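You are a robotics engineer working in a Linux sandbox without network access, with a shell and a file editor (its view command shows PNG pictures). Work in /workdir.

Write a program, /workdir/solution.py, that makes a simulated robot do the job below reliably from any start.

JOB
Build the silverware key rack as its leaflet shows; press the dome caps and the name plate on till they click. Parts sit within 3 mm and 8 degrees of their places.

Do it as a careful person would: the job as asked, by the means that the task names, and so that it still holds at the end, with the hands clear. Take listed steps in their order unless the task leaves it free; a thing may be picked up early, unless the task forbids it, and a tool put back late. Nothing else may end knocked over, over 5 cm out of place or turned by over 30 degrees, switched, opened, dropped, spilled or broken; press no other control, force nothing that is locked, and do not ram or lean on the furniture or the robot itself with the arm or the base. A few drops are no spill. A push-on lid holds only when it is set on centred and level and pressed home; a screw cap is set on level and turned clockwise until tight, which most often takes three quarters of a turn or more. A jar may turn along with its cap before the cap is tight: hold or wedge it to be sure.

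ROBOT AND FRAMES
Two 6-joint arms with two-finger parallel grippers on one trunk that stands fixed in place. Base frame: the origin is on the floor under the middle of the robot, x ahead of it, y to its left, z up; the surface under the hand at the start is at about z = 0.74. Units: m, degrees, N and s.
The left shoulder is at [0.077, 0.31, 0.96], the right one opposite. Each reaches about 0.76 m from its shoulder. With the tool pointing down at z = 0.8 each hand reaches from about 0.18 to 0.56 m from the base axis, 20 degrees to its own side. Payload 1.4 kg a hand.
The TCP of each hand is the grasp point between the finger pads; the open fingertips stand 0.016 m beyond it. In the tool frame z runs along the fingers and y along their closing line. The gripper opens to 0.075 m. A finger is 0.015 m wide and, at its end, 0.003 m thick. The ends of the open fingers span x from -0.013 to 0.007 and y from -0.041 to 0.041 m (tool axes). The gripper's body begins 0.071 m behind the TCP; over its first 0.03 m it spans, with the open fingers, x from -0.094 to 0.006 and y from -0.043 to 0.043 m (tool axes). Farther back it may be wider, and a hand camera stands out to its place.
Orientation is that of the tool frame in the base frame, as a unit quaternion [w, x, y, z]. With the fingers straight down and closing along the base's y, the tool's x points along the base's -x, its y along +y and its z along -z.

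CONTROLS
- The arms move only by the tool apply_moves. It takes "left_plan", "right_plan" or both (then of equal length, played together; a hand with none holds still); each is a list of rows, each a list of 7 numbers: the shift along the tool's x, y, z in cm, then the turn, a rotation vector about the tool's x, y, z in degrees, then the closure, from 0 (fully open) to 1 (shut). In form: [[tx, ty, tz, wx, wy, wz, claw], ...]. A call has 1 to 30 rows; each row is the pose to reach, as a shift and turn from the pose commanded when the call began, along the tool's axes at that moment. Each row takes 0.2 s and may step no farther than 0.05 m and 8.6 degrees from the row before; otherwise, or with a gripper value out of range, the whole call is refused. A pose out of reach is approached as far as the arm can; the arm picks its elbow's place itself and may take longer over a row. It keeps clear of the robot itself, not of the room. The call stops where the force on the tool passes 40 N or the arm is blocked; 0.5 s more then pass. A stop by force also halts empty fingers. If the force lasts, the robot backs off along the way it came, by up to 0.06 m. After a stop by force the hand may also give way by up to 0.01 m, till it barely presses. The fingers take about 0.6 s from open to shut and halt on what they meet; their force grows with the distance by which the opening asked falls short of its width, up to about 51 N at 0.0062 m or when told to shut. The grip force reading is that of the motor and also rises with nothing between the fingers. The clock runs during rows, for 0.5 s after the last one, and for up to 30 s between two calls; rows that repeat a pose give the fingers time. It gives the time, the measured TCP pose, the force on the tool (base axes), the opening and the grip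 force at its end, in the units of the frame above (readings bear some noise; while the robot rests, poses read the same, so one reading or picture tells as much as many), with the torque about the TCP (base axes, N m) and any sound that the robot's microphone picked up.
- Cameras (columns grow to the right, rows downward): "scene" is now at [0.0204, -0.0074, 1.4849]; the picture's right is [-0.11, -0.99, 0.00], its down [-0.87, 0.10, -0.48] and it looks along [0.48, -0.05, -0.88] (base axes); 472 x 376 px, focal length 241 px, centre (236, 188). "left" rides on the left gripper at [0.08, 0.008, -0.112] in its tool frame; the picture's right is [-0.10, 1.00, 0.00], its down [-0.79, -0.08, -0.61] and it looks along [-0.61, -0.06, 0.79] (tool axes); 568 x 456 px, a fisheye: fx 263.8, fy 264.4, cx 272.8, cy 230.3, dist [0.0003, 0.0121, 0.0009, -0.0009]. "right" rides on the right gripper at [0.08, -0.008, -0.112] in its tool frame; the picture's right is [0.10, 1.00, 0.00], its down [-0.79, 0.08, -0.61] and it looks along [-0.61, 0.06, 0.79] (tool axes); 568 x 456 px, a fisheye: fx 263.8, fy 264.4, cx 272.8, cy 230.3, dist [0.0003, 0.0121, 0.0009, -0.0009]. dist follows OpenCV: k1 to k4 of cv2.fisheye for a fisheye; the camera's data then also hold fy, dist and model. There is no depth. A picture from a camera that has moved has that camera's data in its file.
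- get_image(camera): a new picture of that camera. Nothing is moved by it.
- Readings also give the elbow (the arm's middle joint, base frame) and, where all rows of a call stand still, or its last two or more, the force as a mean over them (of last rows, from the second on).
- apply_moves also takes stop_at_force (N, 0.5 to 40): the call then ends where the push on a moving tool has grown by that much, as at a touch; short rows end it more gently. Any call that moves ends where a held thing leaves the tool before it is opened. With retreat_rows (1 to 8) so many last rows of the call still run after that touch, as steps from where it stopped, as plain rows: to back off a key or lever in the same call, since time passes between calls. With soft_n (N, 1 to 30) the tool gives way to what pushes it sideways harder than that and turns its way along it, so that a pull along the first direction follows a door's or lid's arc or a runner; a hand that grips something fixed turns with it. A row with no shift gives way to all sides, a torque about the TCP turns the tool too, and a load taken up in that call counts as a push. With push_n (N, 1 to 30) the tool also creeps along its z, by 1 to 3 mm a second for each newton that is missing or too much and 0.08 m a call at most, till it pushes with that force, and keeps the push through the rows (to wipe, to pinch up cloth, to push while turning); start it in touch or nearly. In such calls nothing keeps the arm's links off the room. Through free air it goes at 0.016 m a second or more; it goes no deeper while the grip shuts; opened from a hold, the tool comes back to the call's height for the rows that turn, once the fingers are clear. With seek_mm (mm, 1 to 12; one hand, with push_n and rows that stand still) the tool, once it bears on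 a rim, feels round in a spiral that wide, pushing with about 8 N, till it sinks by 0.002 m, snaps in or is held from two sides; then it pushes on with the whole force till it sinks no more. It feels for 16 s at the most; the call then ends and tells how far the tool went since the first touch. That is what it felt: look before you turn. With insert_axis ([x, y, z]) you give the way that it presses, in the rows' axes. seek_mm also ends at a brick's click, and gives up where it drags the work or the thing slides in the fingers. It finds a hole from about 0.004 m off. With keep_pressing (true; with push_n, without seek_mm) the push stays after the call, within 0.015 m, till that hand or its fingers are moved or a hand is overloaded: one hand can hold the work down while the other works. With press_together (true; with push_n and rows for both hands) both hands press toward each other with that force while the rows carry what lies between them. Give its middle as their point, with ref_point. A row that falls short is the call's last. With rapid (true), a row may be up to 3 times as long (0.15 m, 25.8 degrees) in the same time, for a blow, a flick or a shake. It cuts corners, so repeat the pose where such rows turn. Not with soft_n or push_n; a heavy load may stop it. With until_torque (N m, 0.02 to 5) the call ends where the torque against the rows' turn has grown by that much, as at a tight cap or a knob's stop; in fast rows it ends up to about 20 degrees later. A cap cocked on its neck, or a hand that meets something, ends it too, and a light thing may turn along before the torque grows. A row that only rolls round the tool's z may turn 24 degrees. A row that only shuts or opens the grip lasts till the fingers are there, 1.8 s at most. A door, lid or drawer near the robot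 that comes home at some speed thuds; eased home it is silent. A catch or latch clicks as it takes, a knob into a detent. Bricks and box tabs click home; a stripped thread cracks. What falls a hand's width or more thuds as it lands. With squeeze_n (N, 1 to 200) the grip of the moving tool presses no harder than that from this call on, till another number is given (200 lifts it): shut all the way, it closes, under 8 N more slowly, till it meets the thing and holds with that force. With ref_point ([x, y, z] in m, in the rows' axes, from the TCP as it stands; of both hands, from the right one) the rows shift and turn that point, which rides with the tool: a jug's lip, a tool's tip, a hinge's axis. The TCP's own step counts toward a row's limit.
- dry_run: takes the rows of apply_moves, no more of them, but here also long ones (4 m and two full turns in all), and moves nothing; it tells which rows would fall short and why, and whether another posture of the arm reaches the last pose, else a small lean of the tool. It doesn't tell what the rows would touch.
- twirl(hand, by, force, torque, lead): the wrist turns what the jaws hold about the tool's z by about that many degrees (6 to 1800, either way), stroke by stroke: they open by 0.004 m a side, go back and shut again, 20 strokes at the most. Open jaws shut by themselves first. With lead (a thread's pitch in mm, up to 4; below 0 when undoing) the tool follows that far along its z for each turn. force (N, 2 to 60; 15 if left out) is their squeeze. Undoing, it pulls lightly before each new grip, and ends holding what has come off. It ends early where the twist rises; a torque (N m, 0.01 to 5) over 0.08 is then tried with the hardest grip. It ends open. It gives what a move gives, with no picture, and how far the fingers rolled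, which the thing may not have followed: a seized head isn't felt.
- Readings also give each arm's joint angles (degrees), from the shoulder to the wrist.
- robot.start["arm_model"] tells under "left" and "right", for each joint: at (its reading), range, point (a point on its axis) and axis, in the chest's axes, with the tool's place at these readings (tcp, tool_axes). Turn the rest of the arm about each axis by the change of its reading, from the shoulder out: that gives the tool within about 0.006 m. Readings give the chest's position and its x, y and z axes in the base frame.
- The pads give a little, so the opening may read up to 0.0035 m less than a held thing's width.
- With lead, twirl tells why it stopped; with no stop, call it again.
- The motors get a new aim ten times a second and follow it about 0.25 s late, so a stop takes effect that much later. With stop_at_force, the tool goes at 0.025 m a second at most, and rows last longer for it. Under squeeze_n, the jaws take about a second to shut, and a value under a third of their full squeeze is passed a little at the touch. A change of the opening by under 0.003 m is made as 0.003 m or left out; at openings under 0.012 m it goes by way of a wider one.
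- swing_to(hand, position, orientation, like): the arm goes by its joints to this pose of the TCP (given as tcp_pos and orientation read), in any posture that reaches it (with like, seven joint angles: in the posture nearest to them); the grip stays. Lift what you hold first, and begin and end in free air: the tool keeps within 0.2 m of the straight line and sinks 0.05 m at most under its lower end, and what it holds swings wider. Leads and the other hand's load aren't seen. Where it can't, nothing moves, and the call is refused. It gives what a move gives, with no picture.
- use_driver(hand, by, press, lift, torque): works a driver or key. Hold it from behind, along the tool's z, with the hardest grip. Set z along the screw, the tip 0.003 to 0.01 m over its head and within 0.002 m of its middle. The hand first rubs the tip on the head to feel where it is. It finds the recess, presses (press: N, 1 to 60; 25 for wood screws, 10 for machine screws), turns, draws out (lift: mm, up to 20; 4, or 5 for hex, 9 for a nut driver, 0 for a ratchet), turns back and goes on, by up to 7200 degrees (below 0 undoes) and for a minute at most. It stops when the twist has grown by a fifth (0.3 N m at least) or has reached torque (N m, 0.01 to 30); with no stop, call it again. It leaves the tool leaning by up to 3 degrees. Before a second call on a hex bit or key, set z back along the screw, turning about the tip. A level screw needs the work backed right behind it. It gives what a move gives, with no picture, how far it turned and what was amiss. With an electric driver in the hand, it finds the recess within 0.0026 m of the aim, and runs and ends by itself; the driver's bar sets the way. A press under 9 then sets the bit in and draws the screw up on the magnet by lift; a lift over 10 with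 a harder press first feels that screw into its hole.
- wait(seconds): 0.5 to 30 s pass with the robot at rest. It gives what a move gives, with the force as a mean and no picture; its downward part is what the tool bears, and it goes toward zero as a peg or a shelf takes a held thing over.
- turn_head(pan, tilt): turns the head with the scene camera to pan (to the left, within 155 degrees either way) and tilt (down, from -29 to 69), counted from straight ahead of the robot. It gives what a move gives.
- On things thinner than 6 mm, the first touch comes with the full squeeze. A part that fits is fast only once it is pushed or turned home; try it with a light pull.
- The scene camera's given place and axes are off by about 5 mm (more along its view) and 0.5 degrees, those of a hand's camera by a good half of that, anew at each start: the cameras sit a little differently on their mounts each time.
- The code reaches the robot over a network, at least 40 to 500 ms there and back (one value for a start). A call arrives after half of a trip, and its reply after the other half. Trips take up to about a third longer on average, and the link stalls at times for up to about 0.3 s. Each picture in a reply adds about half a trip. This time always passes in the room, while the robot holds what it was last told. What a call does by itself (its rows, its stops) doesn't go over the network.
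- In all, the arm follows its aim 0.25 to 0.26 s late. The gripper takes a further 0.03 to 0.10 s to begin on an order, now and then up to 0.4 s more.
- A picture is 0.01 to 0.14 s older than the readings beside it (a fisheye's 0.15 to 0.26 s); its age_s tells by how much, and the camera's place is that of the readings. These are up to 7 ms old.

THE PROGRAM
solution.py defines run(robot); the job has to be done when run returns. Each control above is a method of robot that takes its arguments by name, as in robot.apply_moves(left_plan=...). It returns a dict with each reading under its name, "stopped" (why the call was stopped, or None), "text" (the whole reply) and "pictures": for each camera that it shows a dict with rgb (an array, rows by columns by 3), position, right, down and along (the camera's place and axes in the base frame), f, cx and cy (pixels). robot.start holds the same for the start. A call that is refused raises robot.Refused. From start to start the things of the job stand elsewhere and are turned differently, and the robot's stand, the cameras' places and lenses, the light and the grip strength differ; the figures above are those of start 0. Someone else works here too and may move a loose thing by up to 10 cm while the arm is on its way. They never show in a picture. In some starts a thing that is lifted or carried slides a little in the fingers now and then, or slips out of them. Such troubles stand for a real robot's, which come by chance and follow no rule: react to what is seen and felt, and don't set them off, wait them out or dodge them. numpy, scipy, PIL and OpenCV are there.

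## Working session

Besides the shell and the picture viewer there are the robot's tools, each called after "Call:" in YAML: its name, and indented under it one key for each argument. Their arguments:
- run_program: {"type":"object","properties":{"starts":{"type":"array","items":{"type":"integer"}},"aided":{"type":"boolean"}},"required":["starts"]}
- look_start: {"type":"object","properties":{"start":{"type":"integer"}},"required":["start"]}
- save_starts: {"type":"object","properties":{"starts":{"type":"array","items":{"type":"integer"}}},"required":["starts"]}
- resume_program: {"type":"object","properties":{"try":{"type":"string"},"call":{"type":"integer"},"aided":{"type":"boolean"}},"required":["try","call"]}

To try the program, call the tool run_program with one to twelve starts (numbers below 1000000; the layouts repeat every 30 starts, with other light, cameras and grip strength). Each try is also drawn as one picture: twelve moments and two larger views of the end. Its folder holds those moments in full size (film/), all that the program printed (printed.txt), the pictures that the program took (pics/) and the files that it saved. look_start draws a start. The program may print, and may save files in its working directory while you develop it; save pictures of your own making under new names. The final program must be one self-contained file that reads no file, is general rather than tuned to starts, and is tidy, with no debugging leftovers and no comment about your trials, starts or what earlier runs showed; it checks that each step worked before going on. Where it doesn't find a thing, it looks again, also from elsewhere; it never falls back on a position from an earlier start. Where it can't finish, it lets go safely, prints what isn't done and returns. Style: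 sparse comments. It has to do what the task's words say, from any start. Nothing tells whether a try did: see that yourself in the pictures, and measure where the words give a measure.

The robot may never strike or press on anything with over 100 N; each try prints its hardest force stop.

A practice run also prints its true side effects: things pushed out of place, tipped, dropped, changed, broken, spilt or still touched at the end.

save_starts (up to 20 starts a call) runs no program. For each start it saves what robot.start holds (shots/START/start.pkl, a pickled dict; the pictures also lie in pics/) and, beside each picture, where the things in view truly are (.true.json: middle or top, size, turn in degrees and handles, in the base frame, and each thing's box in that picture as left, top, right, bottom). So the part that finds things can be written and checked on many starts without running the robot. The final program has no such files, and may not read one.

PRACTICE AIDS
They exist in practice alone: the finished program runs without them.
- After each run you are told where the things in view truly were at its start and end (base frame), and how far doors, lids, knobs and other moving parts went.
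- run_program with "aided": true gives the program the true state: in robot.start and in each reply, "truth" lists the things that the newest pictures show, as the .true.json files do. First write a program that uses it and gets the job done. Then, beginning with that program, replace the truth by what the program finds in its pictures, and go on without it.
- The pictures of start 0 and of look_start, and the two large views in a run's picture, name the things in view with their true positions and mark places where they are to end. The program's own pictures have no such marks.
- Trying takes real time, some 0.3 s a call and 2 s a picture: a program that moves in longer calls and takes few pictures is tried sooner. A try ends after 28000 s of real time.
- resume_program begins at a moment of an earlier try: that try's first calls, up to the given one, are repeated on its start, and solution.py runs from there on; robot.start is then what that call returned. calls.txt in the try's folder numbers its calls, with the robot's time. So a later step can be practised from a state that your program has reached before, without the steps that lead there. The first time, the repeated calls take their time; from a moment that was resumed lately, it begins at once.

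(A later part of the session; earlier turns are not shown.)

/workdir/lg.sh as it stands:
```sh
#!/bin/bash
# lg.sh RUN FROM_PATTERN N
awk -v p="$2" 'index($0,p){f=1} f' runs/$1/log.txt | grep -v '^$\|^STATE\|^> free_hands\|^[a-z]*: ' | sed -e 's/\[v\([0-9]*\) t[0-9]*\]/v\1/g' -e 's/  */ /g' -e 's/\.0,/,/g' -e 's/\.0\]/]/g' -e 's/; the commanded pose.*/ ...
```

```bash
cd /workdir; cat src/g_job.py; cat exp/dbg.py exp/full.py
```

```text
# ---------------------------------------------------------------- the job

class Job:
    BENCH = np.array([0.285, 0.02, np.pi / 2])

    def __init__(self, robot):
        self.robot = robot
        self.world = World(robot)
        self.left, self.right = self.world.arms
        self.loose = []
        self.fitted = []
        self.misses = []
        self.rails = np.zeros((0, 3))
        self.bare = np.ones(len(PINS), bool)

    @property
    def plank(self):
        if 'plank' not in self.world.known:
            raise Trouble('the plank has moved')
        return self.world.slab('plank')

    def planner(self, arm, without=None):
        plank = self.world.slab('plank')
        points = [apply(plank, PINS[:, [0, 1, 3]]), self.rails]
        points += [apply(plank, part.body) for part in self.fitted]
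        points += [part.body for part in self.loose if part is not without]
        return Planner(self.world, arm, np.vstack(points), self.misses)

    # ------------------------------------------------------------ looking

    def look(self, arm):
        view = arm.picture()
        free = view.free.copy()
        if arm.held:
            view.hide(apply(arm.tool, arm.held.body), 5)
        for part in self.fitted:
            if isinstance(part.shape, Hook):
                curl = apply(self.world.slab('plank'), part.body[part.body[:, 2] > 4 * MM])
                if view.sees(curl).any():
                    view.hide(curl, 3)
        view.found = self.world.match(arm, view)
        view.free = free
        return view

    def look_at(self, arm, target, swing=0, distance=0.2):
        self.call(arm)
        if not arm.held and arm.closure:
            arm.closure = 0
        arm.travel(arm.gaze(target, swing * DEG, distance))
        return self.look(arm)

    def overview(self):
        """Finds with the head camera whichever slabs are not known."""
        for arm in self.world.arms:
            arm.park()
        self.robot.turn_head(pan=0, tilt=55)
        self.robot.wait(seconds=0.5)
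        for name, place in find_slabs(View(self.robot.get_image(camera='scene')['pictures']['scene'])).items():
            if name not in self.world.known:
                self.world.put(name, place, 10 * MM, 2 * DEG)

    def call(self, arm):
        """Clears the other arm out of this one's way."""
        for other in self.world.arms:
            if other is not arm and other.tool[2, 3] < 0.97:
                other.park()

    def nearer(self, point):
        return self.left if point[1] > 0.02 else self.right

    def scan(self, shape, centre, close):
        """Looks at a place from two sides and notes the loose parts there that are of this shape's kind."""
        arm = self.nearer(centre)
        swing, distance, radius = (40, 0.2, 0.07) if close else (25, 0.26, 0.2)
        views = [self.look_at(arm, centre, side * swing, distance) for side in (-1, 1)]
        plank = self.world.slab('plank')
        others = [Part(part.shape, plank @ part.T) for part in self.fitted]
        others += [part for part in self.loose if part.shape is PLATE and shape is CAP]
        found = [part for part in detect(self.world, views, shape, centre, radius)
                 if part.middle[0] < 0.68 and not any(same(part, other) for other in others)]
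        self.loose = [part for part in self.loose if not any(same(part, new) for new in found)] + found
        if shape is PLATE and found and found[0].T[2, 3] > TABLE + 15 * MM:
            self.rails = apply(found[0].T, grid([-33, -27, 27, 33], np.arange(-20, 21, 5), [-1]).reshape(-1, 3) * MM)
        return found

    def places(self, shape):
        """Where to look for a part, the likeliest place first."""
        board = 'hook board' if isinstance(shape, Hook) else 'trim board'
        yield from [self.world.slab(board)[:3, 3] + 0.02 * X] * (board in self.world.known)
        side = 1 if isinstance(shape, Hook) else -1
        for x, y in ((0.33, 0.3), (0.33, 0), (0.52, 0.15), (0.52, 0.42), (0.52, -0.15), (0.33, -0.3), (0.52, -0.4)):
            yield np.array([x, side * y, TABLE])

    def find(self, shape, near=None):
        """A loose part of this shape, freshly measured. A hook that isn't upright may be of either kind."""
        def suits(part):
            return part.shape is shape or type(part.shape) is type(shape) and tilt(part.T) > 45 * DEG

        def cost(part):
            in_the_way = np.all(np.abs(apply(inv(self.plank), part.middle)[:2]) < SLABS['plank'][:2])
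            misses = sum(norm(part.middle - T[:3, 3]) < np.ptp(shape.body) / 2 + 0.01 for T in self.misses)
            return tilt(part.T) + part.middle[0] - 2 * part.score + 3 * misses - 9 * in_the_way - 5 * (part is near)

        places = self.places(shape)
        for _ in range(14):
            known = [part for part in self.loose if suits(part)]
            if known:
                guess = min(known, key=cost)
                self.loose.remove(guess)
                found = [part for part in self.scan(shape, guess.middle, True) if suits(part)]
                if found:
                    return min(found, key=lambda part: norm(part.middle - guess.middle))
                self.scan(shape, guess.middle, False)
            elif (place := next(places, None)) is not None:
                self.scan(shape, place, False)
        raise Trouble(f'no {shape.name} is to be found')

    # ------------------------------------------------------------ the plank

    def find_plank(self, arm):
        """Looks at the plank and tells from its pins which way round it lies."""
        world = self.world
        for swing in (0, 30, -30):
            if 'plank' not in world.known:
                world.pins[:] = False
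                self.overview()
            if 'plank' in world.known:
                view = self.look_at(arm, self.plank[:3, 3], swing, 0.24)
            if 'plank' in world.known:
                pins = [apply(self.plank @ turn(Z, spin), PINS[:, [0, 1, 3]] * [1, 1, 0.5]) for spin in (0, np.pi)]
                shows = [view.sample(view.spots, view.project(p)) @ view.sees(p) / (view.sees(p).sum() + 1) for p in pins]
                if abs(shows[1] - shows[0]) > 0.05:
                    world.x[World.SLOT['plank']][2] += np.pi * np.argmax(shows)
                    world.pins[:] = self.bare
                    return
        raise Trouble('the plank is not to be found')

    def drag_plank(self):
        """Slides the plank as far toward the bench place as one grasp allows."""
        world = self.world
        start = world.x[World.SLOT['plank']].copy()
        boards = [apply(world.slab(name), slab_edges(name, Z, 0.01)[0]) for name in world.known - {'plank'}]
        route = plank_route(start, self.BENCH, np.vstack(boards + [part.body[::8] for part in self.loose] + [[X]]))
        arm, grip, opening, route = plank_grasp(world.arms, start, route, world.plate_on)
        self.call(arm)
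        arm.grip(opening)
        arm.travel(nudge(self.plank @ grip, 0.02 * Z))
        for height, within in ((9 * MM, 3 * MM), (4 * MM, 2 * MM)):
            self.look(arm)
            arm.settle(nudge(self.plank @ grip, height * Z), within)
        arm.go(nudge(self.plank @ grip, -MM * Z))
        arm.grip(0)
        with contextlib.suppress(Trouble):
            arm.go(*[nudge(flat(place) @ grip, -3 * MM * Z) for place in route], step=0.025)
        T = arm.tool @ inv(grip)
        world.put('plank', [*T[:2, 3], heading(T[:3, 0])], 6 * MM, 5 * DEG)
        arm.grip(opening)
        arm.go(arm.raised(arm.tool, 0.04))
        arm.grip(0.075)
        return arm

    def bring_plank(self):
        """Slides the plank to where both hands reach every seat from straight above."""
        arm = self.right
        for _ in range(8):
            self.find_plank(arm)
            off = self.world.x[World.SLOT['plank']] - self.BENCH
            if norm(off[:2]) < (30 if self.fitted else 16) * MM and abs(wrap(off[2])) < (16 if self.fitted else 10) * DEG:
                return
            arm = self.drag_plank()
        raise Trouble('the plank could not be brought within reach')

    # ------------------------------------------------------------ handling parts

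    def in_hand(self, arm):
        """Measures again how the held part sits in the fingers. A hook may have swung in them."""
        shape, T = arm.held.shape, arm.held.T
        if arm.opening < 1.5 * MM:
            arm.held = None
            raise Trouble(f'the {shape.name} is not in the hand')
        view = self.look(arm)
        camera, view.T = view.T, arm.mount
        loose = 0.01 if shape is CAP else 0.08
        doubt = (2 * MM, 0.7 * MM, 2 * MM, loose / 3, loose, loose / 3)
        swings = np.arange(-24, 49, 8) * DEG if isinstance(shape, Hook) else [0]
        found = [fit(shape, pose(PAD, Y * swing) @ pose(-PAD) @ T, [view], doubt, about=apply(inv(T), PAD))
                 for swing in swings]
        arm.held = held = max(found, key=lambda part: part.match)
        if shape is CAP:
            ray = unit(held.middle - EYE)
            held.T = nudge(held.T, ray * (ray @ gap(T, held.T)[:3]))
        view.T = camera
        return view

    def pick(self, arm, part, grip, opening):
        self.call(arm)
        self.misses.append(part.T @ grip)
        arm.grip(opening)
        arm.travel(arm.raised(part.T @ grip, 25 * MM))
        seen = part
        for height, within in ((5 * MM, 3 * MM), (0, 1.3 * MM)):
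            seen = track(seen, self.look(arm))
            if seen.match < (0.3 if tilt(part.T) < 45 * DEG else 0.2):
                raise Trouble(f'the {part.shape.name} has moved')
            arm.settle(nudge(seen.T @ grip, height * Z), within)
        self.loose.remove(part)
        arm.grip(0)
        arm.held = Part(part.shape, inv(arm.tool) @ seen.T)
        arm.go(arm.raised(arm.tool, 30 * MM), step=0.02)
        self.in_hand(arm)
        self.misses.pop()

    def let_go(self, arm):
        arm.grip(arm.opening + 12 * MM)
        arm.held = None
        back = arm.raised(arm.tool @ pose(-20 * MM * Z), 0)
        arm.go(back, arm.raised(back, 25 * MM), step=0.02)

    def set_down(self, arm, seat=None):
        planners = {each: self.planner(each) for each in self.world.arms}
        T = planners[arm].put_down(arm.held, seat, [] if seat is None else list(planners.values()))
        arm.travel(arm.raised(T, 25 * MM))
        self.look(arm)
        arm.settle(T, 3 * MM, 2)
        part = Part(arm.held.shape, arm.tool @ arm.held.T)
        self.loose.append(part)
        self.let_go(arm)
        return part

    def thread(self, arm, seat):
        """Lowers the held part onto its pins."""
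        shape = arm.held.shape
        T = self.planner(arm).over(shape, self.plank @ seat, arm.held.T)
        if T is None:
            raise Trouble(f'the {shape.name} does not reach its seat')
        seat = inv(self.plank) @ T @ arm.held.T

        def at(height):
            return self.plank @ pose(Z * height) @ seat @ inv(arm.held.T)

        def offset():
            self.in_hand(arm)
            return gap(inv(self.plank) @ arm.tool @ arm.held.T, seat)

        def threaded(off):
            """It has sunk onto the pins, or is centred on them with the fingertips down on the plank."""
            if apply(inv(self.plank) @ arm.tool, PAD)[2] < TIP + 2.5 * MM and norm(off[:2]) < 1.1 * MM:
                return True
            return off[2] < shape.PEG - 2 * MM and norm(off[:2]) < 2.5 * MM

        arm.travel(at(shape.PEG + 15 * MM))
        offset()
        for attempt in range(4):
            if shape is CAP and attempt % 2 == 0:
                # A cap's distance from the camera shows poorly; setting it on the stud, off centre, tells.
                aside = pose(5.5 * MM * Y)
                arm.settle(at(shape.PEG + 4 * MM) @ aside, 2 * MM, 2)
                arm.go(at(shape.PEG - 7 * MM) @ aside, step=0.004)
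                off, ray = offset(), unit(arm.held.middle - EYE)
                if 2.5 * MM < norm(off[:2]) < 10 * MM:
                    arm.held.T = nudge(arm.held.T, ray * (shape.PEG - off[2]) / (arm.tool[2, :3] @ ray))
                arm.go(at(shape.PEG + 6 * MM) @ aside)
            arm.settle(at(shape.PEG + 4 * MM), 1.5 * MM, 2)
            offset()
            for _ in range(2):
                arm.shake(at(shape.PEG - 3.5 * MM))
                if threaded(off := offset()):
                    arm.go(at(-MM), step=0.004)
                    if threaded(off := offset()):
                        return
            arm.go(nudge(arm.tool, (shape.PEG + 4 * MM - off[2]) * Z), step=0.004)
        raise Trouble(f'the {shape.name} does not go onto its pins')

    def push(self, arm, T):
        """Pushes down from a pose, harder and harder, till something clicks."""
        with contextlib.suppress(Trouble):
            for depth in np.arange(12, 80, 8) * MM:
                reply = arm.go(nudge(T, -depth * Z), step=0.005)
                if arm.clicked or reply[arm.side + '_mean force'][2] > 31:
                    break
        arm.go(nudge(T, -4 * MM * Z), step=0.01)

    def press(self, arm, part):
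        """Presses a part that is on its pins home with the shut fingertips."""
        point = part.T[:3, 3] + Z * part.shape.body[:, 2].max()
        grip = inv(self.plank) @ self.planner(arm).fingertips(apply(self.plank, point))
        arm.grip(0)
        arm.travel(nudge(self.plank @ grip, 20 * MM * Z))
        self.look(arm)
        arm.settle(nudge(self.plank @ grip, 5 * MM * Z), 1.5 * MM, 3)
        self.push(arm, self.plank @ grip)
        arm.go(arm.raised(arm.tool, 40 * MM), step=0.02)

    def sits(self, arm, part):
        """Whether pictures from two sides show a part on its seat; in doubt, from two more."""
        for swings in ((-35, 35), (-60, 10)):
            views = [self.look_at(arm, apply(self.plank, part.T[:3, 3]), swing, 0.19) for swing in swings]
            seat = self.plank @ part.T
            found = fit(part.shape, seat, views, (4 * MM, 0.01 if part.shape is CAP else 0.1))
            if part.shape is not CAP:
                found = refine(found, views, None)
            off = gap(found.T, seat)
            if found.match > 0.4 and norm(off[:2]) < 2.2 * MM and off[2] < 4 * MM and norm(off[3:]) < 4.5 * DEG:
                return True
        return False

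    def fetch(self, shape, seat):
        """Gets a part into a hand so that it can go onto its seat, turning it on the table if need be."""
        part = None
        for _ in range(6):
            part = self.find(shape, part)
            planners = [self.planner(arm, part) for arm in self.world.arms]
            planners.sort(key=lambda planner: planner.arm is not self.nearer(part.middle))
            grasps = itertools.chain(
                ((p.arm, p.exact_grasp(part, self.plank @ seat), True) for p in planners if part.shape is shape),
                ((p.arm, p.any_grasp(part), False) for p in planners))
            arm, grasp, exact = next((option for option in grasps if option[1]), [None] * 3)
            if arm is None:
                self.misses.clear()
                raise Trouble(f'no way to grasp the {shape.name}')
            self.pick(arm, part, *grasp)
            if exact and self.planner(arm).over(shape, self.plank @ seat, arm.held.T) is not None:
                return arm
            part = self.set_down(arm, self.plank @ seat)
        raise Trouble(f'the {shape.name} could not be turned for fitting')

    def mount(self, part):
        """Fits one part, so that a hook is seen on its seat and anything else is heard to click."""
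        shape = part.shape
        arm = self.fetch(shape, part.T)
        arm.clicked = False
        self.thread(arm, part.T)
        if shape is CAP:
            self.push(arm, arm.tool)
        self.let_go(arm)
        for _ in range(3):
            if not arm.clicked and not self.sits(arm, part):
                break
            if arm.clicked or isinstance(shape, Hook):
                return self.note_fitted(part)
            self.press(arm, part)
        self.scan(shape, apply(self.plank, part.T[:3, 3]), True)
        raise Trouble(f'the {shape.name} is not home')

    def note_fitted(self, part):
        self.fitted.append(part)
        self.world.plate_on = True
        if not isinstance(part.shape, Hook):
            reach = part.shape.body[:, :2].max(0)
            self.bare &= (np.abs(PINS[:, :2] - part.T[:2, 3]) > reach).any(1)
            self.world.pins[:] = self.bare

    def check_hooks(self):
        """Makes sure that no hook has come off before a cap shuts its stud."""
        for part in self.fitted[1:]:
            if not self.sits(self.left, part):
                self.fitted.remove(part)
                self.scan(part.shape, apply(self.plank, part.T[:3, 3]), True)
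                raise Trouble(f'a {part.shape.name} has come off')

    def free_hands(self):
        for arm in self.world.arms:
            if arm.held or arm.tool[2, 3] < TABLE + 0.08:
                if not arm.held:
                    arm.grip(max(arm.opening, 30 * MM))
                arm.go(arm.raised(arm.tool, 40 * MM), step=0.02)
            if arm.held and arm.opening > 1.5 * MM:
                if 'plank' not in self.world.known:
                    self.overview()
                self.set_down(arm)
            arm.held = None

    def survey(self):
        self.overview()
        for shape in (FORK, PLATE, CAP):
            self.scan(shape, next(self.places(shape)), False)

    def missing(self):
        return [part for part in STEPS if part not in self.fitted]

    def build(self):
        """Goes through the steps. After trouble it frees the hands, makes sure of the plank and tries again."""
        failures = collections.Counter()
        while self.missing() and max(failures.values(), default=0) < 8:
            try:
                self.free_hands()
                if not self.loose and not self.fitted:
                    self.survey()
                self.bring_plank()
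                for part in self.missing():
                    if part is STEPS[5]:
                        self.check_hooks()
                    self.mount(part)
            except (Trouble, self.robot.Refused) as trouble:
                print(f'{self.missing()[0].shape.name}: {trouble}')
                failures[self.missing()[0]] += 1


STEPS = [Part(shape, pose(place)) for shape, place in (
    (PLATE, PLATE_SEAT), (FORK, STUDS[1]), (FORK, STUDS[2]), (SPOON, STUDS[0]), (SPOON, STUDS[3]),
    *[(CAP, stud + Hook.THICK * Z) for stud in STUDS[::-1]])]


def run(robot):
    job = Job(robot)
    job.build()
    for step in (job.free_hands, job.left.park, job.right.park):
        with contextlib.suppress(Trouble, robot.Refused):
            step()
    if job.missing():
        print('Not fitted:', ', '.join(part.shape.name for part in job.missing()))
import pickle as _pk, os as _os, sys as _sys, time as _time
np.set_printoptions(suppress=True, precision=1, linewidth=200)
_log=open('log.txt','w',buffering=1);_print=print
def print(*a,**k): _print(*a,**k,file=_log)
class D:
    n=0; job=None; truth={}; views=[]; fits=[]
_vi=View.__init__
def _v(self,p): _vi(self,p);self.raw=p
View.__init__=_v
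_look=Job.look
def _l(self,arm):
    v=_look(self,arm);D.n+=1;v.n=D.n;v.marks=[];w=self.world
    _pk.dump(dict(pic=dict(v.raw,rgb=cv2.imencode('.png',v.raw['rgb'])[1]),T=v.T,free=np.packbits(v.free>0),x=w.x,P=w.P,known=w.known,pins=w.pins,tool=arm.tool,mount=arm.mount,side=arm.side,q=arm.q,opening=arm.opening,truth=D.truth,held=arm.held and (arm.held.shape.name,arm.held.T)),open(f'v{D.n:03d}.pkl','wb'))
    print(f'[v{D.n} t{arm.reply["clock"]:.0f}]',*[f'{k[0]}{a}/{b}' for k,(a,b) in v.found.items() if a<.8*b or k=='plank'],*(['o%.1f'%(arm.opening*1e3)] if arm.held else []),end=' ')
    return v
Job.look=_l
def mark(v,p):
    v.marks.append((apply(p.T,p.shape.edges(apply(inv(p.T),v.eye))[0]),(0,90,255)));_pk.dump(v.marks,open(f'm{v.n:03d}.pkl','wb'))
_detect=detect
def detect(world,views,*a):
    F=_detect(world,views,*a)
    for p in F:
        for v in views: mark(v,p)
    print('  detect',[(p.shape.name,(p.middle*1e3).round().tolist(),int(tilt(p.T)/DEG),round(float(p.score),2)) for p in F])
    return F
class Rob:
    def __init__(s,r): s.r=r;s.start=r.start;s.Refused=r.Refused
    def __getattr__(s,n):
        def f(**k):
            g=getattr(s.r,n)(**k)
            if g.get('truth'): D.truth=g['truth']
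            if g.get('stopped'): print('  STOPPED',n,g['stopped'])
            for l in g.get('text','').split('\n'):
                if any(x in l.lower() for x in ('sound','click','heard','thud')): print('  TEXT',l[:200])
            return g
        return f
def truth(key):
    P=[t for t in D.truth if 'plank' in t['name']]
    for t in D.truth:
        if key in t['name'] and 'board' not in t['name']:
            s=''
            if P and 'plank' not in key:
                T=pose((*P[0]['centre'][:2],0.75),Z*P[0]['yaw']*DEG);p=apply(inv(T),t['centre'])*1e3
                if abs(p[0])>150 or abs(p[1])>110: continue
                s=f"rel {p} {wrap((t['yaw']-P[0]['yaw'])*DEG)/DEG:.0f}"
            print('  TRUE',t['name'],t['centre'],t['yaw'],t.get('tilt'),t.get('foot_top_z'),s)
_inh=Job.in_hand
def _ih(self,arm):
    try: view=_inh(self,arm);return view
    except Trouble: view=None;raise
    finally:
        h=arm.held
        if h and view:
            mark(view,Part(h.shape,arm.tool@h.T));g=inv(h.T)
            m=inv(self.world.slab('plank'))@arm.tool@h.T
            print('  held pad',apply(g,PAD)*1e3,'up',h.T[:2,2]/DEG,'m %.2f'%h.match,*(('on plank',m[:3,3]*1e3,rotvec(m)/DEG) if norm(m[:3,3])<.13 else ()))
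Job.in_hand=_ih
def wrapm(cls,name):
    f=getattr(cls,name)
    def g(self,*a,**k):
        print('>',name,*[x.side for x in a if isinstance(x,Arm)]);r=f(self,*a,**k)
        if isinstance(r,(bool,np.bool_)): print('  =',r)
        return r
    setattr(cls,name,g)
for n in ('thread','press','push','sits','free_hands','check_hooks','pick','set_down','drag_plank','overview','let_go'): wrapm(Job,n)
def save_state(j,name,**k):
    w=j.world
    _pk.dump(dict(x=w.x,P=w.P,known=w.known,pins=w.pins,start={k:j.robot.start[k] for k in ('arm_model','chest position')},loose=[(p.shape.name,p.T) for p in j.loose],fitted=[(p.shape.name,p.T) for p in j.fitted],rails=j.rails,bare=j.bare,plate_on=w.plate_on,
      arms=[dict({k:v for k,v in a.__dict__.items() if k in ('trim','closure','mount','shadows','aim','seen_at')},held=a.held and (a.held.shape.name,a.held.T)) for a in w.arms],extra=k),open(name+'.pkl','wb'))
    print('STATE',name,'clock',max(a.reply['clock'] for a in w.arms))
SH={s.name:s for s in (FORK,SPOON,PLATE,CAP)}
def load_state(robot,path):
    S=_pk.load(open(path,'rb'));r=Rob(robot);r.start=dict(robot.wait(seconds=0.5),**S['start']);j=Job(r);w=j.world
    w.x[:]=S['x'];w.P=S['P'];w.known=S['known'];w.pins=S['pins'];j.rails=S['rails'];j.bare=S.get('bare',j.bare);w.plate_on=S.get('plate_on',False)
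    j.loose=[Part(SH[n],T) for n,T in S['loose']];j.fitted=[p for p in STEPS if any(p.shape.name==n and np.allclose(p.T,T) for n,T in S["fitted"])]
    for a,d in zip(w.arms,S['arms']):
        h=d.pop('held');a.__dict__.update(d);a.held=h and Part(SH[h[0]],h[1])
    return j,S['extra']

_st=Arm.settle
def _s(self,T,*a,**k):
    t=self.reply['clock'];r=_st(self,T,*a,**k);m=gap(self.tool,T);print('settle',m[:3]*1e3,end=' ');return r
Arm.settle=_s
def extra(r): return [l for l in r['text'].split('\n') if not l.startswith(('left_','right_','chest','head','clock')) and 'joints allow' not in l]
def est(j,arm,seat,key):
    j.in_hand(arm);truth(key)
    m=gap(inv(j.plank)@arm.tool@arm.held.T,seat);print('  EST',m[:3]*1e3,m[3:]/DEG);return m
import traceback as _tb, cProfile as _cp, pstats as _ps
_run=run;_mount=Job.mount
def _m(self,part):
    print('\n=== MOUNT',part.shape.name,part.T[:3,3]*1e3);D.job=self;save_state(self,f'st{len(self.fitted)}')
    try: _mount(self,part)
    finally: truth(part.shape.name)
Job.mount=_m
_ti=Trouble.__init__
def _t(self,m): print('\n  TROUBLE',m);_ti(self,m)
Trouble.__init__=_t
_push=Job.push
def _p(self,arm,T):
    truth(arm.held.shape.name if arm.held else 'cap');_push(self,arm,T);print('  clicked',arm.clicked)
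Job.push=_p
def run(robot):
    t=_time.time();pr=_cp.Profile()
    try: _run(Rob(robot))
    except Exception: print(_tb.format_exc());_print(_tb.format_exc()[-500:])
    L=open('log.txt').read()
    _print('fitted',D.job and len(D.job.fitted),'views',D.n,'picks',L.count('> pick'),'snaps',L.count('heard: snap'),'real %.0fs'%(_time.time()-t),'cpu %.0f'%_time.process_time())
    _print('; '.join([l.strip()[-70:] for l in L.split('\n') if 'TROUBLE' in l or 'Not fit' in l or 'thud' in l][:8]))
```

```bash
cd /workdir; ./lg.sh 029_start68 "=== MOUNT fork" 90 230
```

```text
=== MOUNT fork [-35. -6. 0.]
v26 v27 detect [('fork', [527, 523, 753], 24, 0.74), ('fork', [504, 473, 757], 0, 0.58)]
> pick left
v28 settle [0.8 0.7 1. ] v29 settle [0.4 0.1 1.7] v30 o12.5 held pad [ -0.1 -57.3 35.8] up [-1.2 0. ] m 0.51
> set_down left
 STOPPED apply_moves stopped in row 6 (left hand): the held thing left the tool
 TROUBLE stopped in row 6 (left hand): the held thing left the tool
v31 p165/165 
=== MOUNT fork [-35. -6. 0.]
v32 v33 detect [('fork', [527, 523, 753], 24, 0.77)]
> pick left
v34 settle [ 0.8 -0.3 -2.3] v35 h44/56 settle [0.3 0.6 0.4] v36 o12.5 held pad [ -0.5 -56.6 36.2] up [-28.5 0.1] m 0.78
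> set_down left
v37 p47/47 o12.5 settle [-1.9 0.1 -0.9] > let_go left
v38 p67/67 v39 p37/37 detect [('fork', [327, 300, 749], 0, 0.61)]
> pick left
v40 p65/66 settle [-1.6 0.4 0.1] v41 p53/54 settle [-0.2 -0. -0.7] STOPPED apply_moves stopped in row 5 (left hand): the held thing left the tool
 TROUBLE stopped in row 5 (left hand): the held thing left the tool
v42 p163/163 
=== MOUNT fork [-35. -6. 0.]
v43 p20/20 v44 detect [('spoon', [510, 292, 758], 0, 0.66), ('fork', [460, 381, 757], 0, 0.62), ('spoon', [504, 352, 758], 0, 0.59)]
v45 p46/46 v46 detect [('fork', [460, 381, 758], 2, 0.6), ('spoon', [505, 352, 759], 0, 0.6)]
> pick left
v47 p35/35 settle [-0.3 0. 0.9] v48 p28/28 settle [-0.5 -0.1 -0.5] v49 p41/41 o12.5 held pad [ 0.4 -57. 34.9] up [-1.6 -0.5] m 0.45
> set_down left
v50 p55/56 o12.5 settle [-1.2 -0.6 2.4] > let_go left
v51 p66/66 v52 p36/37 detect [('fork', [339, 300, 748], 0, 0.56)]
> pick left
v53 p71/71 settle [ 0.8 -0.5 -0.8] v54 p65/65 settle [-0.7 0.1 -1. ] v55 p77/77 o12.5 held pad [ 0.1 -55.9 32.3] up [-10.9 0.1] m 0.75
> thread left
v56 p123/123 o12.5 held pad [ 0. -56.2 31.7] up [-10. 0.1] m 0.73 on plank [-30.8 -5.4 14. ] [-0.2 -1. -0.3]
settle [ 0.5 0. -0.6] v57 p119/119 o12.5 held pad [ 0. -56.7 33.1] up [-8.6 0.4] m 0.75 on plank [-34.9 -6.7 8.3] [-1.4 0.2 0.2]
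v58 p116/116 o12.5 held pad [ -0. -56.1 32. ] up [-11.7 0.3] m 0.76 on plank [-34.6 -6.2 7.7] [ 2.9 -0.1 -0. ]
v59 p113/113 o12.5 held pad [ -0. -55.9 32.1] up [-11.9 0.3] m 0.81 on plank [-34.9 -6.1 3.6] [ 0.4 -0.1 0.1]
v60 p113/113 o12.5 held pad [ -0. -55.9 32.1] up [-12. 0.2] m 0.81 on plank [-35.1 -6.1 3. ] [ 0.5 -0.1 0.1]
> let_go left
> sits left
v61 p115/118 v62 p171/173 = True
 TRUE fork hook [0.312, -0.022, 0.776] -33.0 22 [0.745, 0.807] rel [-44.4 -17.6 26. ] -121
 TRUE fork hook [0.317, -0.014, 0.772] 87.0 0 [0.75, 0.793] rel [-36.2 -22.3 22. ] -1
=== MOUNT fork [35. -6. 0.]
v63 p17/18 v64 detect [('spoon', [509, 293, 758], 0, 0.63), ('spoon', [503, 353, 758], 0, 0.56), ('fork', [683, 219, 755], 44, 0.41)]
v65 p100/100 v66 p75/75 detect [('spoon', [503, 353, 758], 0, 0.52)]
v67 p178/178 v68 p158/159 detect [('fork', [308, -17, 763], 21, 0.55)]
v69 p60/62 v70 detect [('spoon', [509, 293, 758], 0, 0.67), ('spoon', [504, 354, 758], 0, 0.59)]
v71 v72 detect [('spoon', [509, 293, 758], 0, 0.69), ('spoon', [503, 353, 758], 0, 0.6), ('fork', [683, 223, 758], 44, 0.44)]
v73 v74 p56/58 detect [('fork', [726, -147, 748], 0, 0.48)]
v75 p52/54 v76 p74/74 detect []
v77 v78 detect []
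 TROUBLE no fork is to be found
 TRUE fork hook [0.312, -0.022, 0.776] -33.0 22 [0.745, 0.807] rel [-44.4 -17.6 26. ] -121
 TRUE fork hook [0.317, -0.014, 0.772] 87.0 0 [0.75, 0.793] rel [-36.2 -22.3 22. ] -1
v79 p158/158 
=== MOUNT fork [35. -6. 0.]
v80 p19/19 v81 detect [('spoon', [509, 293, 758], 0, 0.64), ('spoon', [503, 353, 758], 0, 0.59), ('fork', [739, 273, 748], 0, 0.42)]
v82 p98/98 v83 p74/74 detect [('spoon', [503, 353, 758], 0, 0.53)]
v84 p178/178 v85 p159/161 detect [('fork', [313, -14, 758], 0, 0.58)]
v86 p57/61 v87 detect [('spoon', [509, 294, 758], 0, 0.65), ('spoon', [504, 354, 758], 0, 0.61), ('fork', [677, 153, 758], 44, 0.41), ('fork', [672, -48, 754], 43, 0.4)]
v88 v89 detect []
v90 v91 detect []
v92 v93 detect []
v94 v95 detect [('fork', [750, 48, 757], 34, 0.44)]
v96 v97 detect [('spoon', [510, 294, 758], 0, 0.71), ('spoon', [504, 354, 759], 0, 0.59), ('fork', [687, 215, 754], 43, 0.47)]
v98 v99 p55/56 detect [('fork', [727, -148, 748], 0, 0.47)]
v100 p53/53 v101 p76/76 detect []
v102 v103 detect []
 TROUBLE no fork is to be found
 TRUE fork hook [0.312, -0.022, 0.776] -33.0 22 [0.745, 0.807] rel [-44.4 -17.6 26. ] -121
 TRUE fork hook [0.317, -0.014, 0.772] 87.0 0 [0.75, 0.793] rel [-36.2 -22.3 22. ] -1
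v104 p158/158 
=== MOUNT fork [35. -6. 0.]
v105 p17/17 v106 detect [('spoon', [509, 294, 758], 0, 0.65), ('spoon', [504, 354, 758], 0, 0.58), ('fork', [748, 257, 755], 14, 0.41), ('fork', [685, 220, 755], 44, 0.41)]
v107 p99/99 v108 p75/75 detect [('spoon', [504, 353, 758], 0, 0.51)]
v109 p179/179 v110 p160/161 detect [('fork', [309, -17, 764], 21, 0.55)]
v111 p56/62 v112 detect [('spoon', [509, 294, 758], 0, 0.68), ('spoon', [504, 354, 758], 0, 0.65), ('spoon', [677, 214, 765], 44, 0.42)]
v113 v114 detect [('spoon', [510, 294, 758], 0, 0.7), ('spoon', [504, 354, 758], 0, 0.61), ('fork', [683, 222, 756], 43, 0.44)]
v115 v116 p56/58 detect [('fork', [678, 59, 754], 44, 0.43)]
v117 v118 detect []
v119 v120 detect [('fork', [747, 49, 758], 35, 0.45)]
v121 p54/54 v122 p76/76 detect []
v123 v124 detect []
 TROUBLE no fork is to be found
 TRUE fork hook [0.312, -0.022, 0.776] -33.0 22 [0.745, 0.807] rel [-44.4 -17.6 26. ] -121
 TRUE fork hook [0.317, -0.014, 0.772] 87.0 0 [0.75, 0.793] rel [-36.2 -22.3 22. ] -1
v125 p157/157 
=== MOUNT fork [35. -6. 0.]
v126 p18/18 v127 detect [('spoon', [509, 294, 758], 0, 0.66), ('spoon', [503, 354, 758], 0, 0.58)]
v128 p100/100 v129 p75/75 detect [('spoon', [503, 354, 758], 0, 0.53)]
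v130 p179/179 v131 p159/160 detect [('fork', [309, -17, 763], 21, 0.54)]
v132 p59/65 v133 detect [('spoon', [510, 294, 758], 0, 0.65), ('spoon', [504, 354, 758], 0, 0.61), ('fork', [679, 216, 760], 43, 0.49), ('fork', [680, 192, 758], 44, 0.44), ('fork', [676, 172, 761], 44, 0.43), ('fork', [673, -44, 
```

```bash
cd /workdir; ls runs/029_start68 | grep -v '^[vm][0-9]' | head -30; grep -n "left the tool" runs/029_start68/calls.txt | head; head -c 1500 runs/029_start68/calls.txt; cat dev/vw.py
```

```text
calls.txt
film
film.png
log.txt
pics
printed.txt
solution.py
st0.pkl
st1.pkl
st2.pkl
1 1.8 s apply_moves
2 4.0 s apply_moves
3 5.6 s turn_head
4 7.1 s wait
5 7.7 s get_image
6 14.5 s apply_moves
7 15.0 s get_image
8 18.4 s apply_moves
9 18.9 s get_image
10 30.5 s apply_moves
11 35.0 s apply_moves
12 35.5 s get_image
13 38.8 s apply_moves
14 39.4 s get_image
15 43.8 s apply_moves
16 44.3 s get_image
17 47.7 s apply_moves
18 48.2 s get_image
19 53.6 s apply_moves
20 54.0 s get_image
21 57.7 s apply_moves
22 61.5 s apply_moves
23 62.1 s get_image
24 66.6 s apply_moves
25 70.6 s apply_moves
26 71.1 s get_image
27 75.4 s apply_moves
28 79.3 s apply_moves
29 83.5 s apply_moves
30 85.1 s apply_moves
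31 86.9 s apply_moves
32 94.0 s apply_moves
33 97.2 s apply_moves
34 99.9 s apply_moves
35 101.7 s apply_moves
36 103.5 s apply_moves
37 107.1 s apply_moves
38 107.5 s get_image
39 113.0 s apply_moves
40 114.8 s apply_moves
41 119.7 s apply_moves
42 120.1 s get_image
43 124.5 s apply_moves
44 125.0 s get_image
45 129.3 s apply_moves
46 130.9 s apply_moves
47 132.7 s apply_moves
48 135.3 s apply_moves
49 137.0 s apply_moves
50 138.8 s apply_moves
51 140.6 s apply_moves
52 143.4 s apply_moves
53 143.9 s get_image
54 148.7 s apply_moves
55 153.5 s apply_moves
56 154.0 s get_image
57 158.1 s apply_moves
58 158.6 s get_image
59 161.8 s apply_moves
60 167.6 s apply_moves
61 168.1 s get_image
62 172.6 s apply_moves
63 176.6 s apply_moves
64 177.1 s get_image
65 181.4 s apply_moves
66 183.3 s apply_moves
67 185.1 s apply_moves
68 185.6 s get_image
69 193.0 s apply_moves
70 197.0from ds import *
# vw.py RUN n[:x0,y0,x1,y1] ... overlay from the saved pkl (raw pixel coords)
run=sys.argv[1];A=sys.argv[2:];cols=1 if len(A)==1 else 2 if len(A)<=4 else 3;W=1500//cols if cols>1 else 1100;box=[0,0,568,320];ims=[]
for a in A:
    n,*b=a.split(':');run,n=n.split('/') if '/' in n else (run,n);box=list(map(int,b[0].split(','))) if b else box
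    w,v=getview(run,int(n));s=W/(box[2]-box[0])
    im=np.clip(cv2.resize(cv2.imdecode(v.d['pic']['rgb'],1)[box[1]:box[3],box[0]:box[2]],None,fx=s,fy=s,interpolation=cv2.INTER_CUBIC)*1.25,0,255).astype(np.uint8)
    def dots(P,c):
        for p in (v.project(P)+.5-box[:2])*s-.5:
            if np.abs(p).max()<4000: cv2.circle(im,(int(round(p[0])),int(round(p[1]))),1,c,-1)
    for k,T in v.slabs.items():
        e=apply(inv(T),v.eye);dots(apply(T,slab_edges(k,e)[0]),(255,0,255))
        if k=='plank': dots(apply(T,pin_edges(PINS,e)[0]),(0,255,255))
    f=glob.glob(f'/workdir/runs/{run}*/m{int(n):03d}.pkl')
    for P,c in pickle.load(open(f[0],'rb')) if f else []: dots(P,c)
    cv2.putText(im,n,(3,16),0,.6,(255,255,0),2);ims.append(im[:,:W])
H=max(i.shape[0] for i in ims);ims=[np.pad(i,((0,H-i.shape[0]),(0,W-i.shape[1]),(0,0))) for i in ims]
sheet(ims,cols)
```

```bash
cd /workdir/dev; python3 vw.py 029_start68 40:0,0,568,456 41 42 43 56 57; cat ../runs/029_start68/printed.txt | head -20
```

```text
fitted 2 views 253 picks 8 snaps 1 real 1851s cpu 456
e held thing left the tool; the commanded pose is now the measured one; e held thing left the tool; the commanded pose is now the measured one; TROUBLE no fork is to be found; TROUBLE no fork is to be found; TROUBLE no fork is to be found; TROUBLE no fork is to be found; TROUBLE the fork is not in the hand; TROUBLE the fork is not in the hand
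```

View /tmp/a.png

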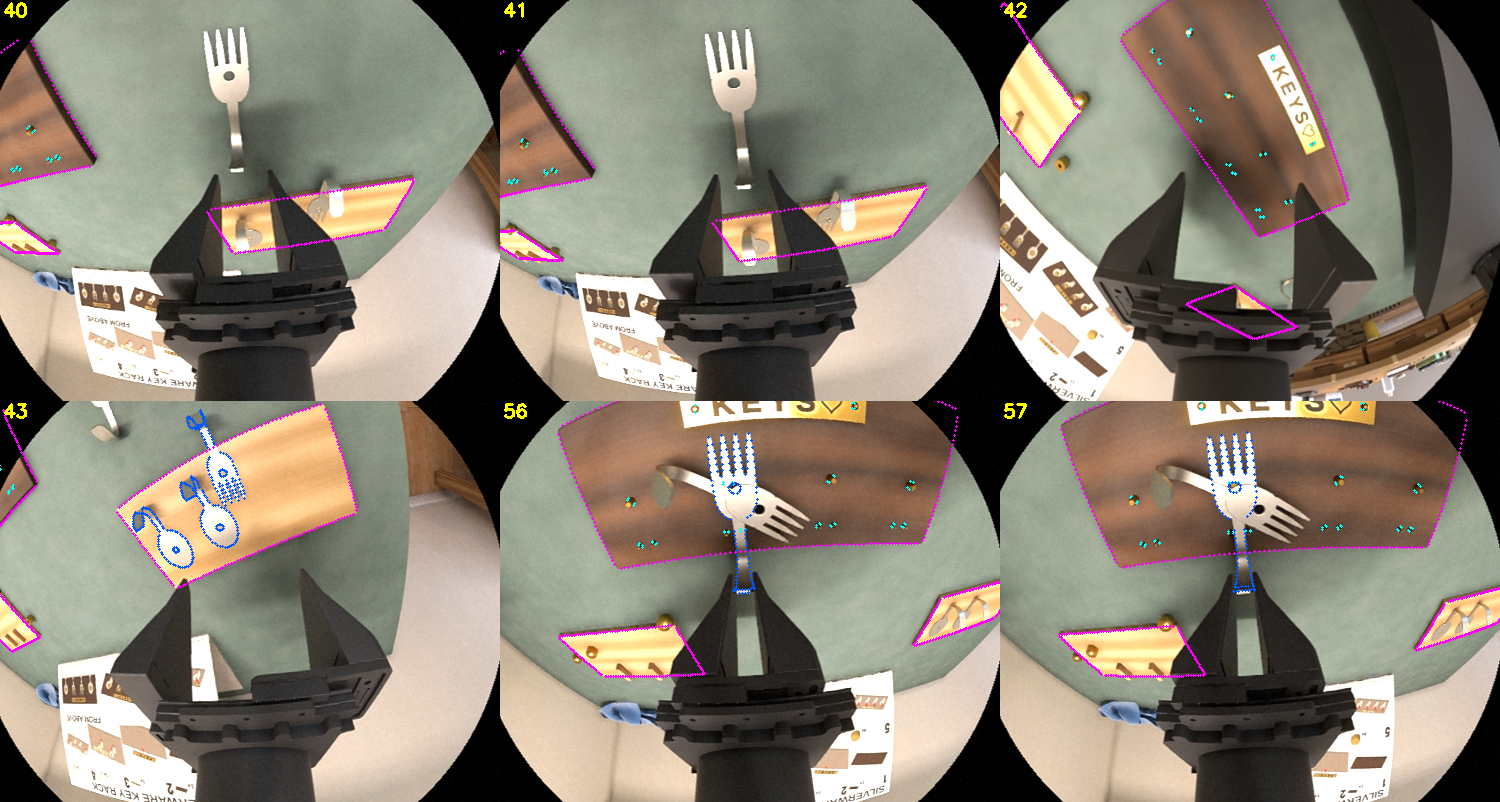

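```bash
cd /workdir/dev; python3 vw.py 029_start68 45:0,0,568,400 49 50 51 52 53 54 55 46
```

```text
(no output)
```

View /tmp/a.png

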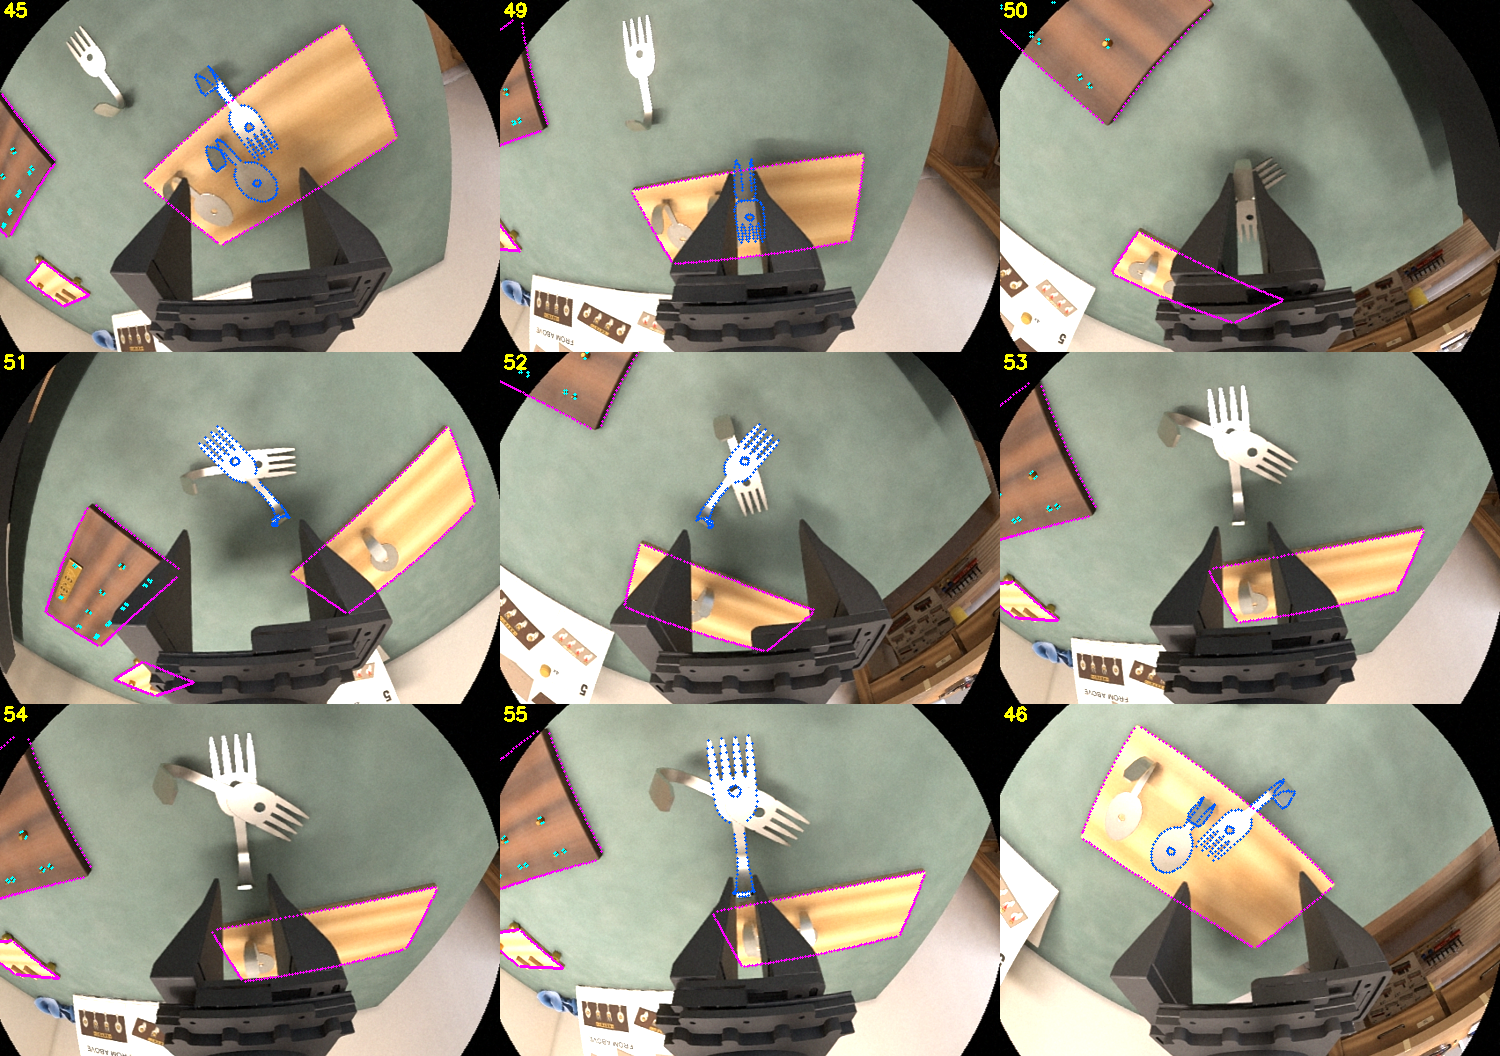

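```bash
cd /workdir; ./lg.sh 029_start79 "> overview" 75 260
```

```text
> overview
v1 p57/57 v2 p43/44 detect [('fork', [445, 375, 756], 9, 0.62), ('spoon', [493, 158, 762], 4, 0.49), ('spoon', [494, 218, 765], 8, 0.44), ('spoon', [589, 301, 758], 90, 0.41), ('fork', [670, 103, 755], 44, 0.4)]
v3 p60/61 v4 p74/74 detect [('plate', [537, -354, 763], 0, 0.65)]
v5 p53/53 v6 p74/74 detect [('cap', [470, -379, 757], 0, 0.77), ('cap', [483, -297, 757], 0, 0.77), ('cap', [491, -465, 749], 0, 0.61), ('cap', [578, -420, 749], 0, 0.53)]
v7 p169/169 > drag_plank
v8 p103/104 settle [ 2.1 1. -1.2] v9 p77/77 settle [-1.5 1.9 -2.9] STOPPED apply_moves stopped in row 14 (left hand): the held thing left the tool
 TROUBLE stopped in row 14 (left hand): the held thing left the tool
v10 p177/177 > drag_plank
v11 p96/96 settle [-1.7 1.6 -0.4] v12 p82/82 settle [ 0.9 -1.5 1.1] STOPPED apply_moves stopped in row 14 (left hand): the held thing left the tool
 TROUBLE stopped in row 14 (left hand): the held thing left the tool
v13 p169/169 > drag_plank
v14 p96/96 settle [ 0.5 -1.3 1.2] v15 p83/83 settle [-0.2 -0.5 1. ] v16 p158/158 > drag_plank
v17 p96/96 settle [ 1.1 -1.5 -1.2] v18 p76/76 settle [-1.3 -0. 1.1] v19 p160/160 
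=== MOUNT plate [ 0. 46. 0.7]
v20 v21 p21/21 detect [('plate', [538, -364, 763], 0, 0.75)]
> pick right
v22 settle [-2. -2. -0.8] v23 settle [1.2 0.8 3. ] STOPPED apply_moves stopped in row 2 (right hand): the force on the tool passed its limit at 40 N (the readings are from after the stop)
 TROUBLE stopped in row 2 (right hand): the force on the tool passed its limit at 40 N (the readings are from after the stop)
v24 p163/163 
=== MOUNT plate [ 0. 46. 0.7]
v25 v26 p12/14 detect [('plate', [543, -366, 763], 0, 0.69)]
v27 v28 p1/11 detect [('plate', [542, -367, 763], 0, 0.79)]
> pick right
v29 settle [-0.3 1.5 1.6] v30 settle [-1.7 1. -1.7] v31 o20.9 held pad [-1.9 0. 5.3] up [-12.5 0.6] m 0.81
> thread right
v32 p105/105 h3/5 o20.9 held pad [-2.9 -0. 6.2] up [-12. 0.3] m 0.82 on plank [-3.7 40.7 17.3] [ 0.1 1.1 -0.9]
settle [1.2 0.5 0.2] v33 p110/110 o20.9 held pad [-3.1 -0. 6.5] up [-11.9 0.3] m 0.83 on plank [ 1. 45.4 9.3] [-0.1 -0.3 0.4]
v34 p94/96 o20.9 held pad [-3.6 -0.1 6.9] up [-11.6 0.3] m 0.81 on plank [ 0.7 45.9 3.2] [-0. -0.5 0. ]
v35 p95/96 o20.9 held pad [-3.7 -0.1 7. ] up [-11.5 0.3] m 0.79 on plank [ 0.7 46. 2.9] [-0. -0.4 0.1]
> let_go right
> sits right
v36 p163/179 v37 p133/133 = True
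> press right
v38 p129/145 settle [-0.1 -1.1 1.2] > push right
 TEXT heard: snap
 clicked True
 TRUE name plate [0.237, 0.018, 0.753] 94.0 0 [0.751, 0.755] rel [ 0.1 45.1 3. ] 0
=== MOUNT fork [-35. -6. 0.]
v39 p36/40 v40 detect [('fork', [463, 354, 759], 17, 0.64), ('spoon', [464, 327, 765], 74, 0.46)]
> pick left
v41 p29/31 settle [-2.1 2.1 0.4] v42 h39/50 p20/21 settle [-0. 0.8 -0.8] v43 p37/37 o12.6 held pad [ -0.9 -57.2 34.4] up [16.8 -0. ] m 0.27
> set_down left
v44 p58/58 o12.6 settle [0.7 0.5 1.2] > let_go left
v45 p67/67 v46 p23/23 detect [('fork', [333, 304, 748], 0, 0.62)]
> pick left
v47 p74/75 settle [ 0. -0.2 -0.9] v48 p53/55 settle [ 0.6 -0.5 0.2] v49 p66/67 o12.4 held pad [ 0.7 -56.9 34.1] up [-11. -0.4] m 0.88
> thread left
v50 p131/131 o12.4 held pad [ 0.7 -57.4 34.7] up [-9.2 -0. ] m 0.82 on plank [-31.7 6.7 11.6] [-0.2 -0.9 -0.7]
settle [ 1.3 -1.3 -1.2] v51 p109/109 o12.4 held pad [ 0.6 -56.9 34.2] up [-11.4 -0.1] m 0.89 on plank [-35.8 -6. 13.4] [ 2.2 -0.2 -0.2]
v52 p107/107 o12.4 held pad [ 0.6 -57. 33.6] up [-11. -0.2] m 0.89 on plank [-34.2 -5.8 2.5] [-0.2 -0.1 0.2]
v53 p105/105 o12.4 held pad [ 0.6 -57.3 33.2] up [-10.8 -0.4] m 0.89 on plank [-34.9 -6. 2.6] [-0.4 -0.1 0.1]
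> let_go left
> sits left
v54 p107/111 v55 p155/157 = True
 TRUE fork hook [0.308, -0.012, 0.772] 94.0 0 [0.75, 0.793] rel [-34.7 -23.6 22. ] 0
=== MOUNT fork [35. -6. 0.]
v56 h20/36 v57 detect []
v58 v59 detect [('spoon', [515, 138, 759], 0, 0.61), ('spoon', [515, 202, 758], 0, 0.52), ('spoon', [617, 285, 757], 86, 0.46), ('fork', [769, 44, 754], 34, 0.43), ('fork', [796, -101, 754], 26, 0.42)]
v60 p54/54 v61 detect []
v62 p45/45 v63 detect [('spoon', [517, 198, 758], 0, 0.65), ('spoon', [517, 138, 758], 0, 0.65), ('fork', [620, 271, 755], 44, 0.49)]
v64 v65 detect [('fork', [616, 276, 753], 88, 0.54)]
 TROUBLE no way to grasp the fork
 TRUE fork hook [0.308, -0.012, 0.772] 94.0 0 [0.75, 0.793] rel [-34.7 -23.6 22. ] 0
v66 p160/160 
=== MOUNT fork [35. -6. 0.]
v67 v68 detect [('fork', [615, 276, 753], 88, 0.55)]
 TROUBLE no way to grasp the fork
 TRUE fork hook [0.308, -0.012, 0.772] 94.0 0 [0.75, 0.793] rel [-34.7 -23.6 22. ] 0
v69 p163/163 
=== MOUNT fork [35. -6. 0.]
v70 v71 detect [('fork', [614, 276, 753], 88, 0.56)]
 TROUBLE no way to grasp the fork
 TRUE fork hook [0.308, -0.012, 0.772] 94.0 0 [0.75, 0.793] rel [-34.7 -23.6 22. ] 0
v72 p161/161 
=== MOUNT fork [35. -6. 0.]
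```

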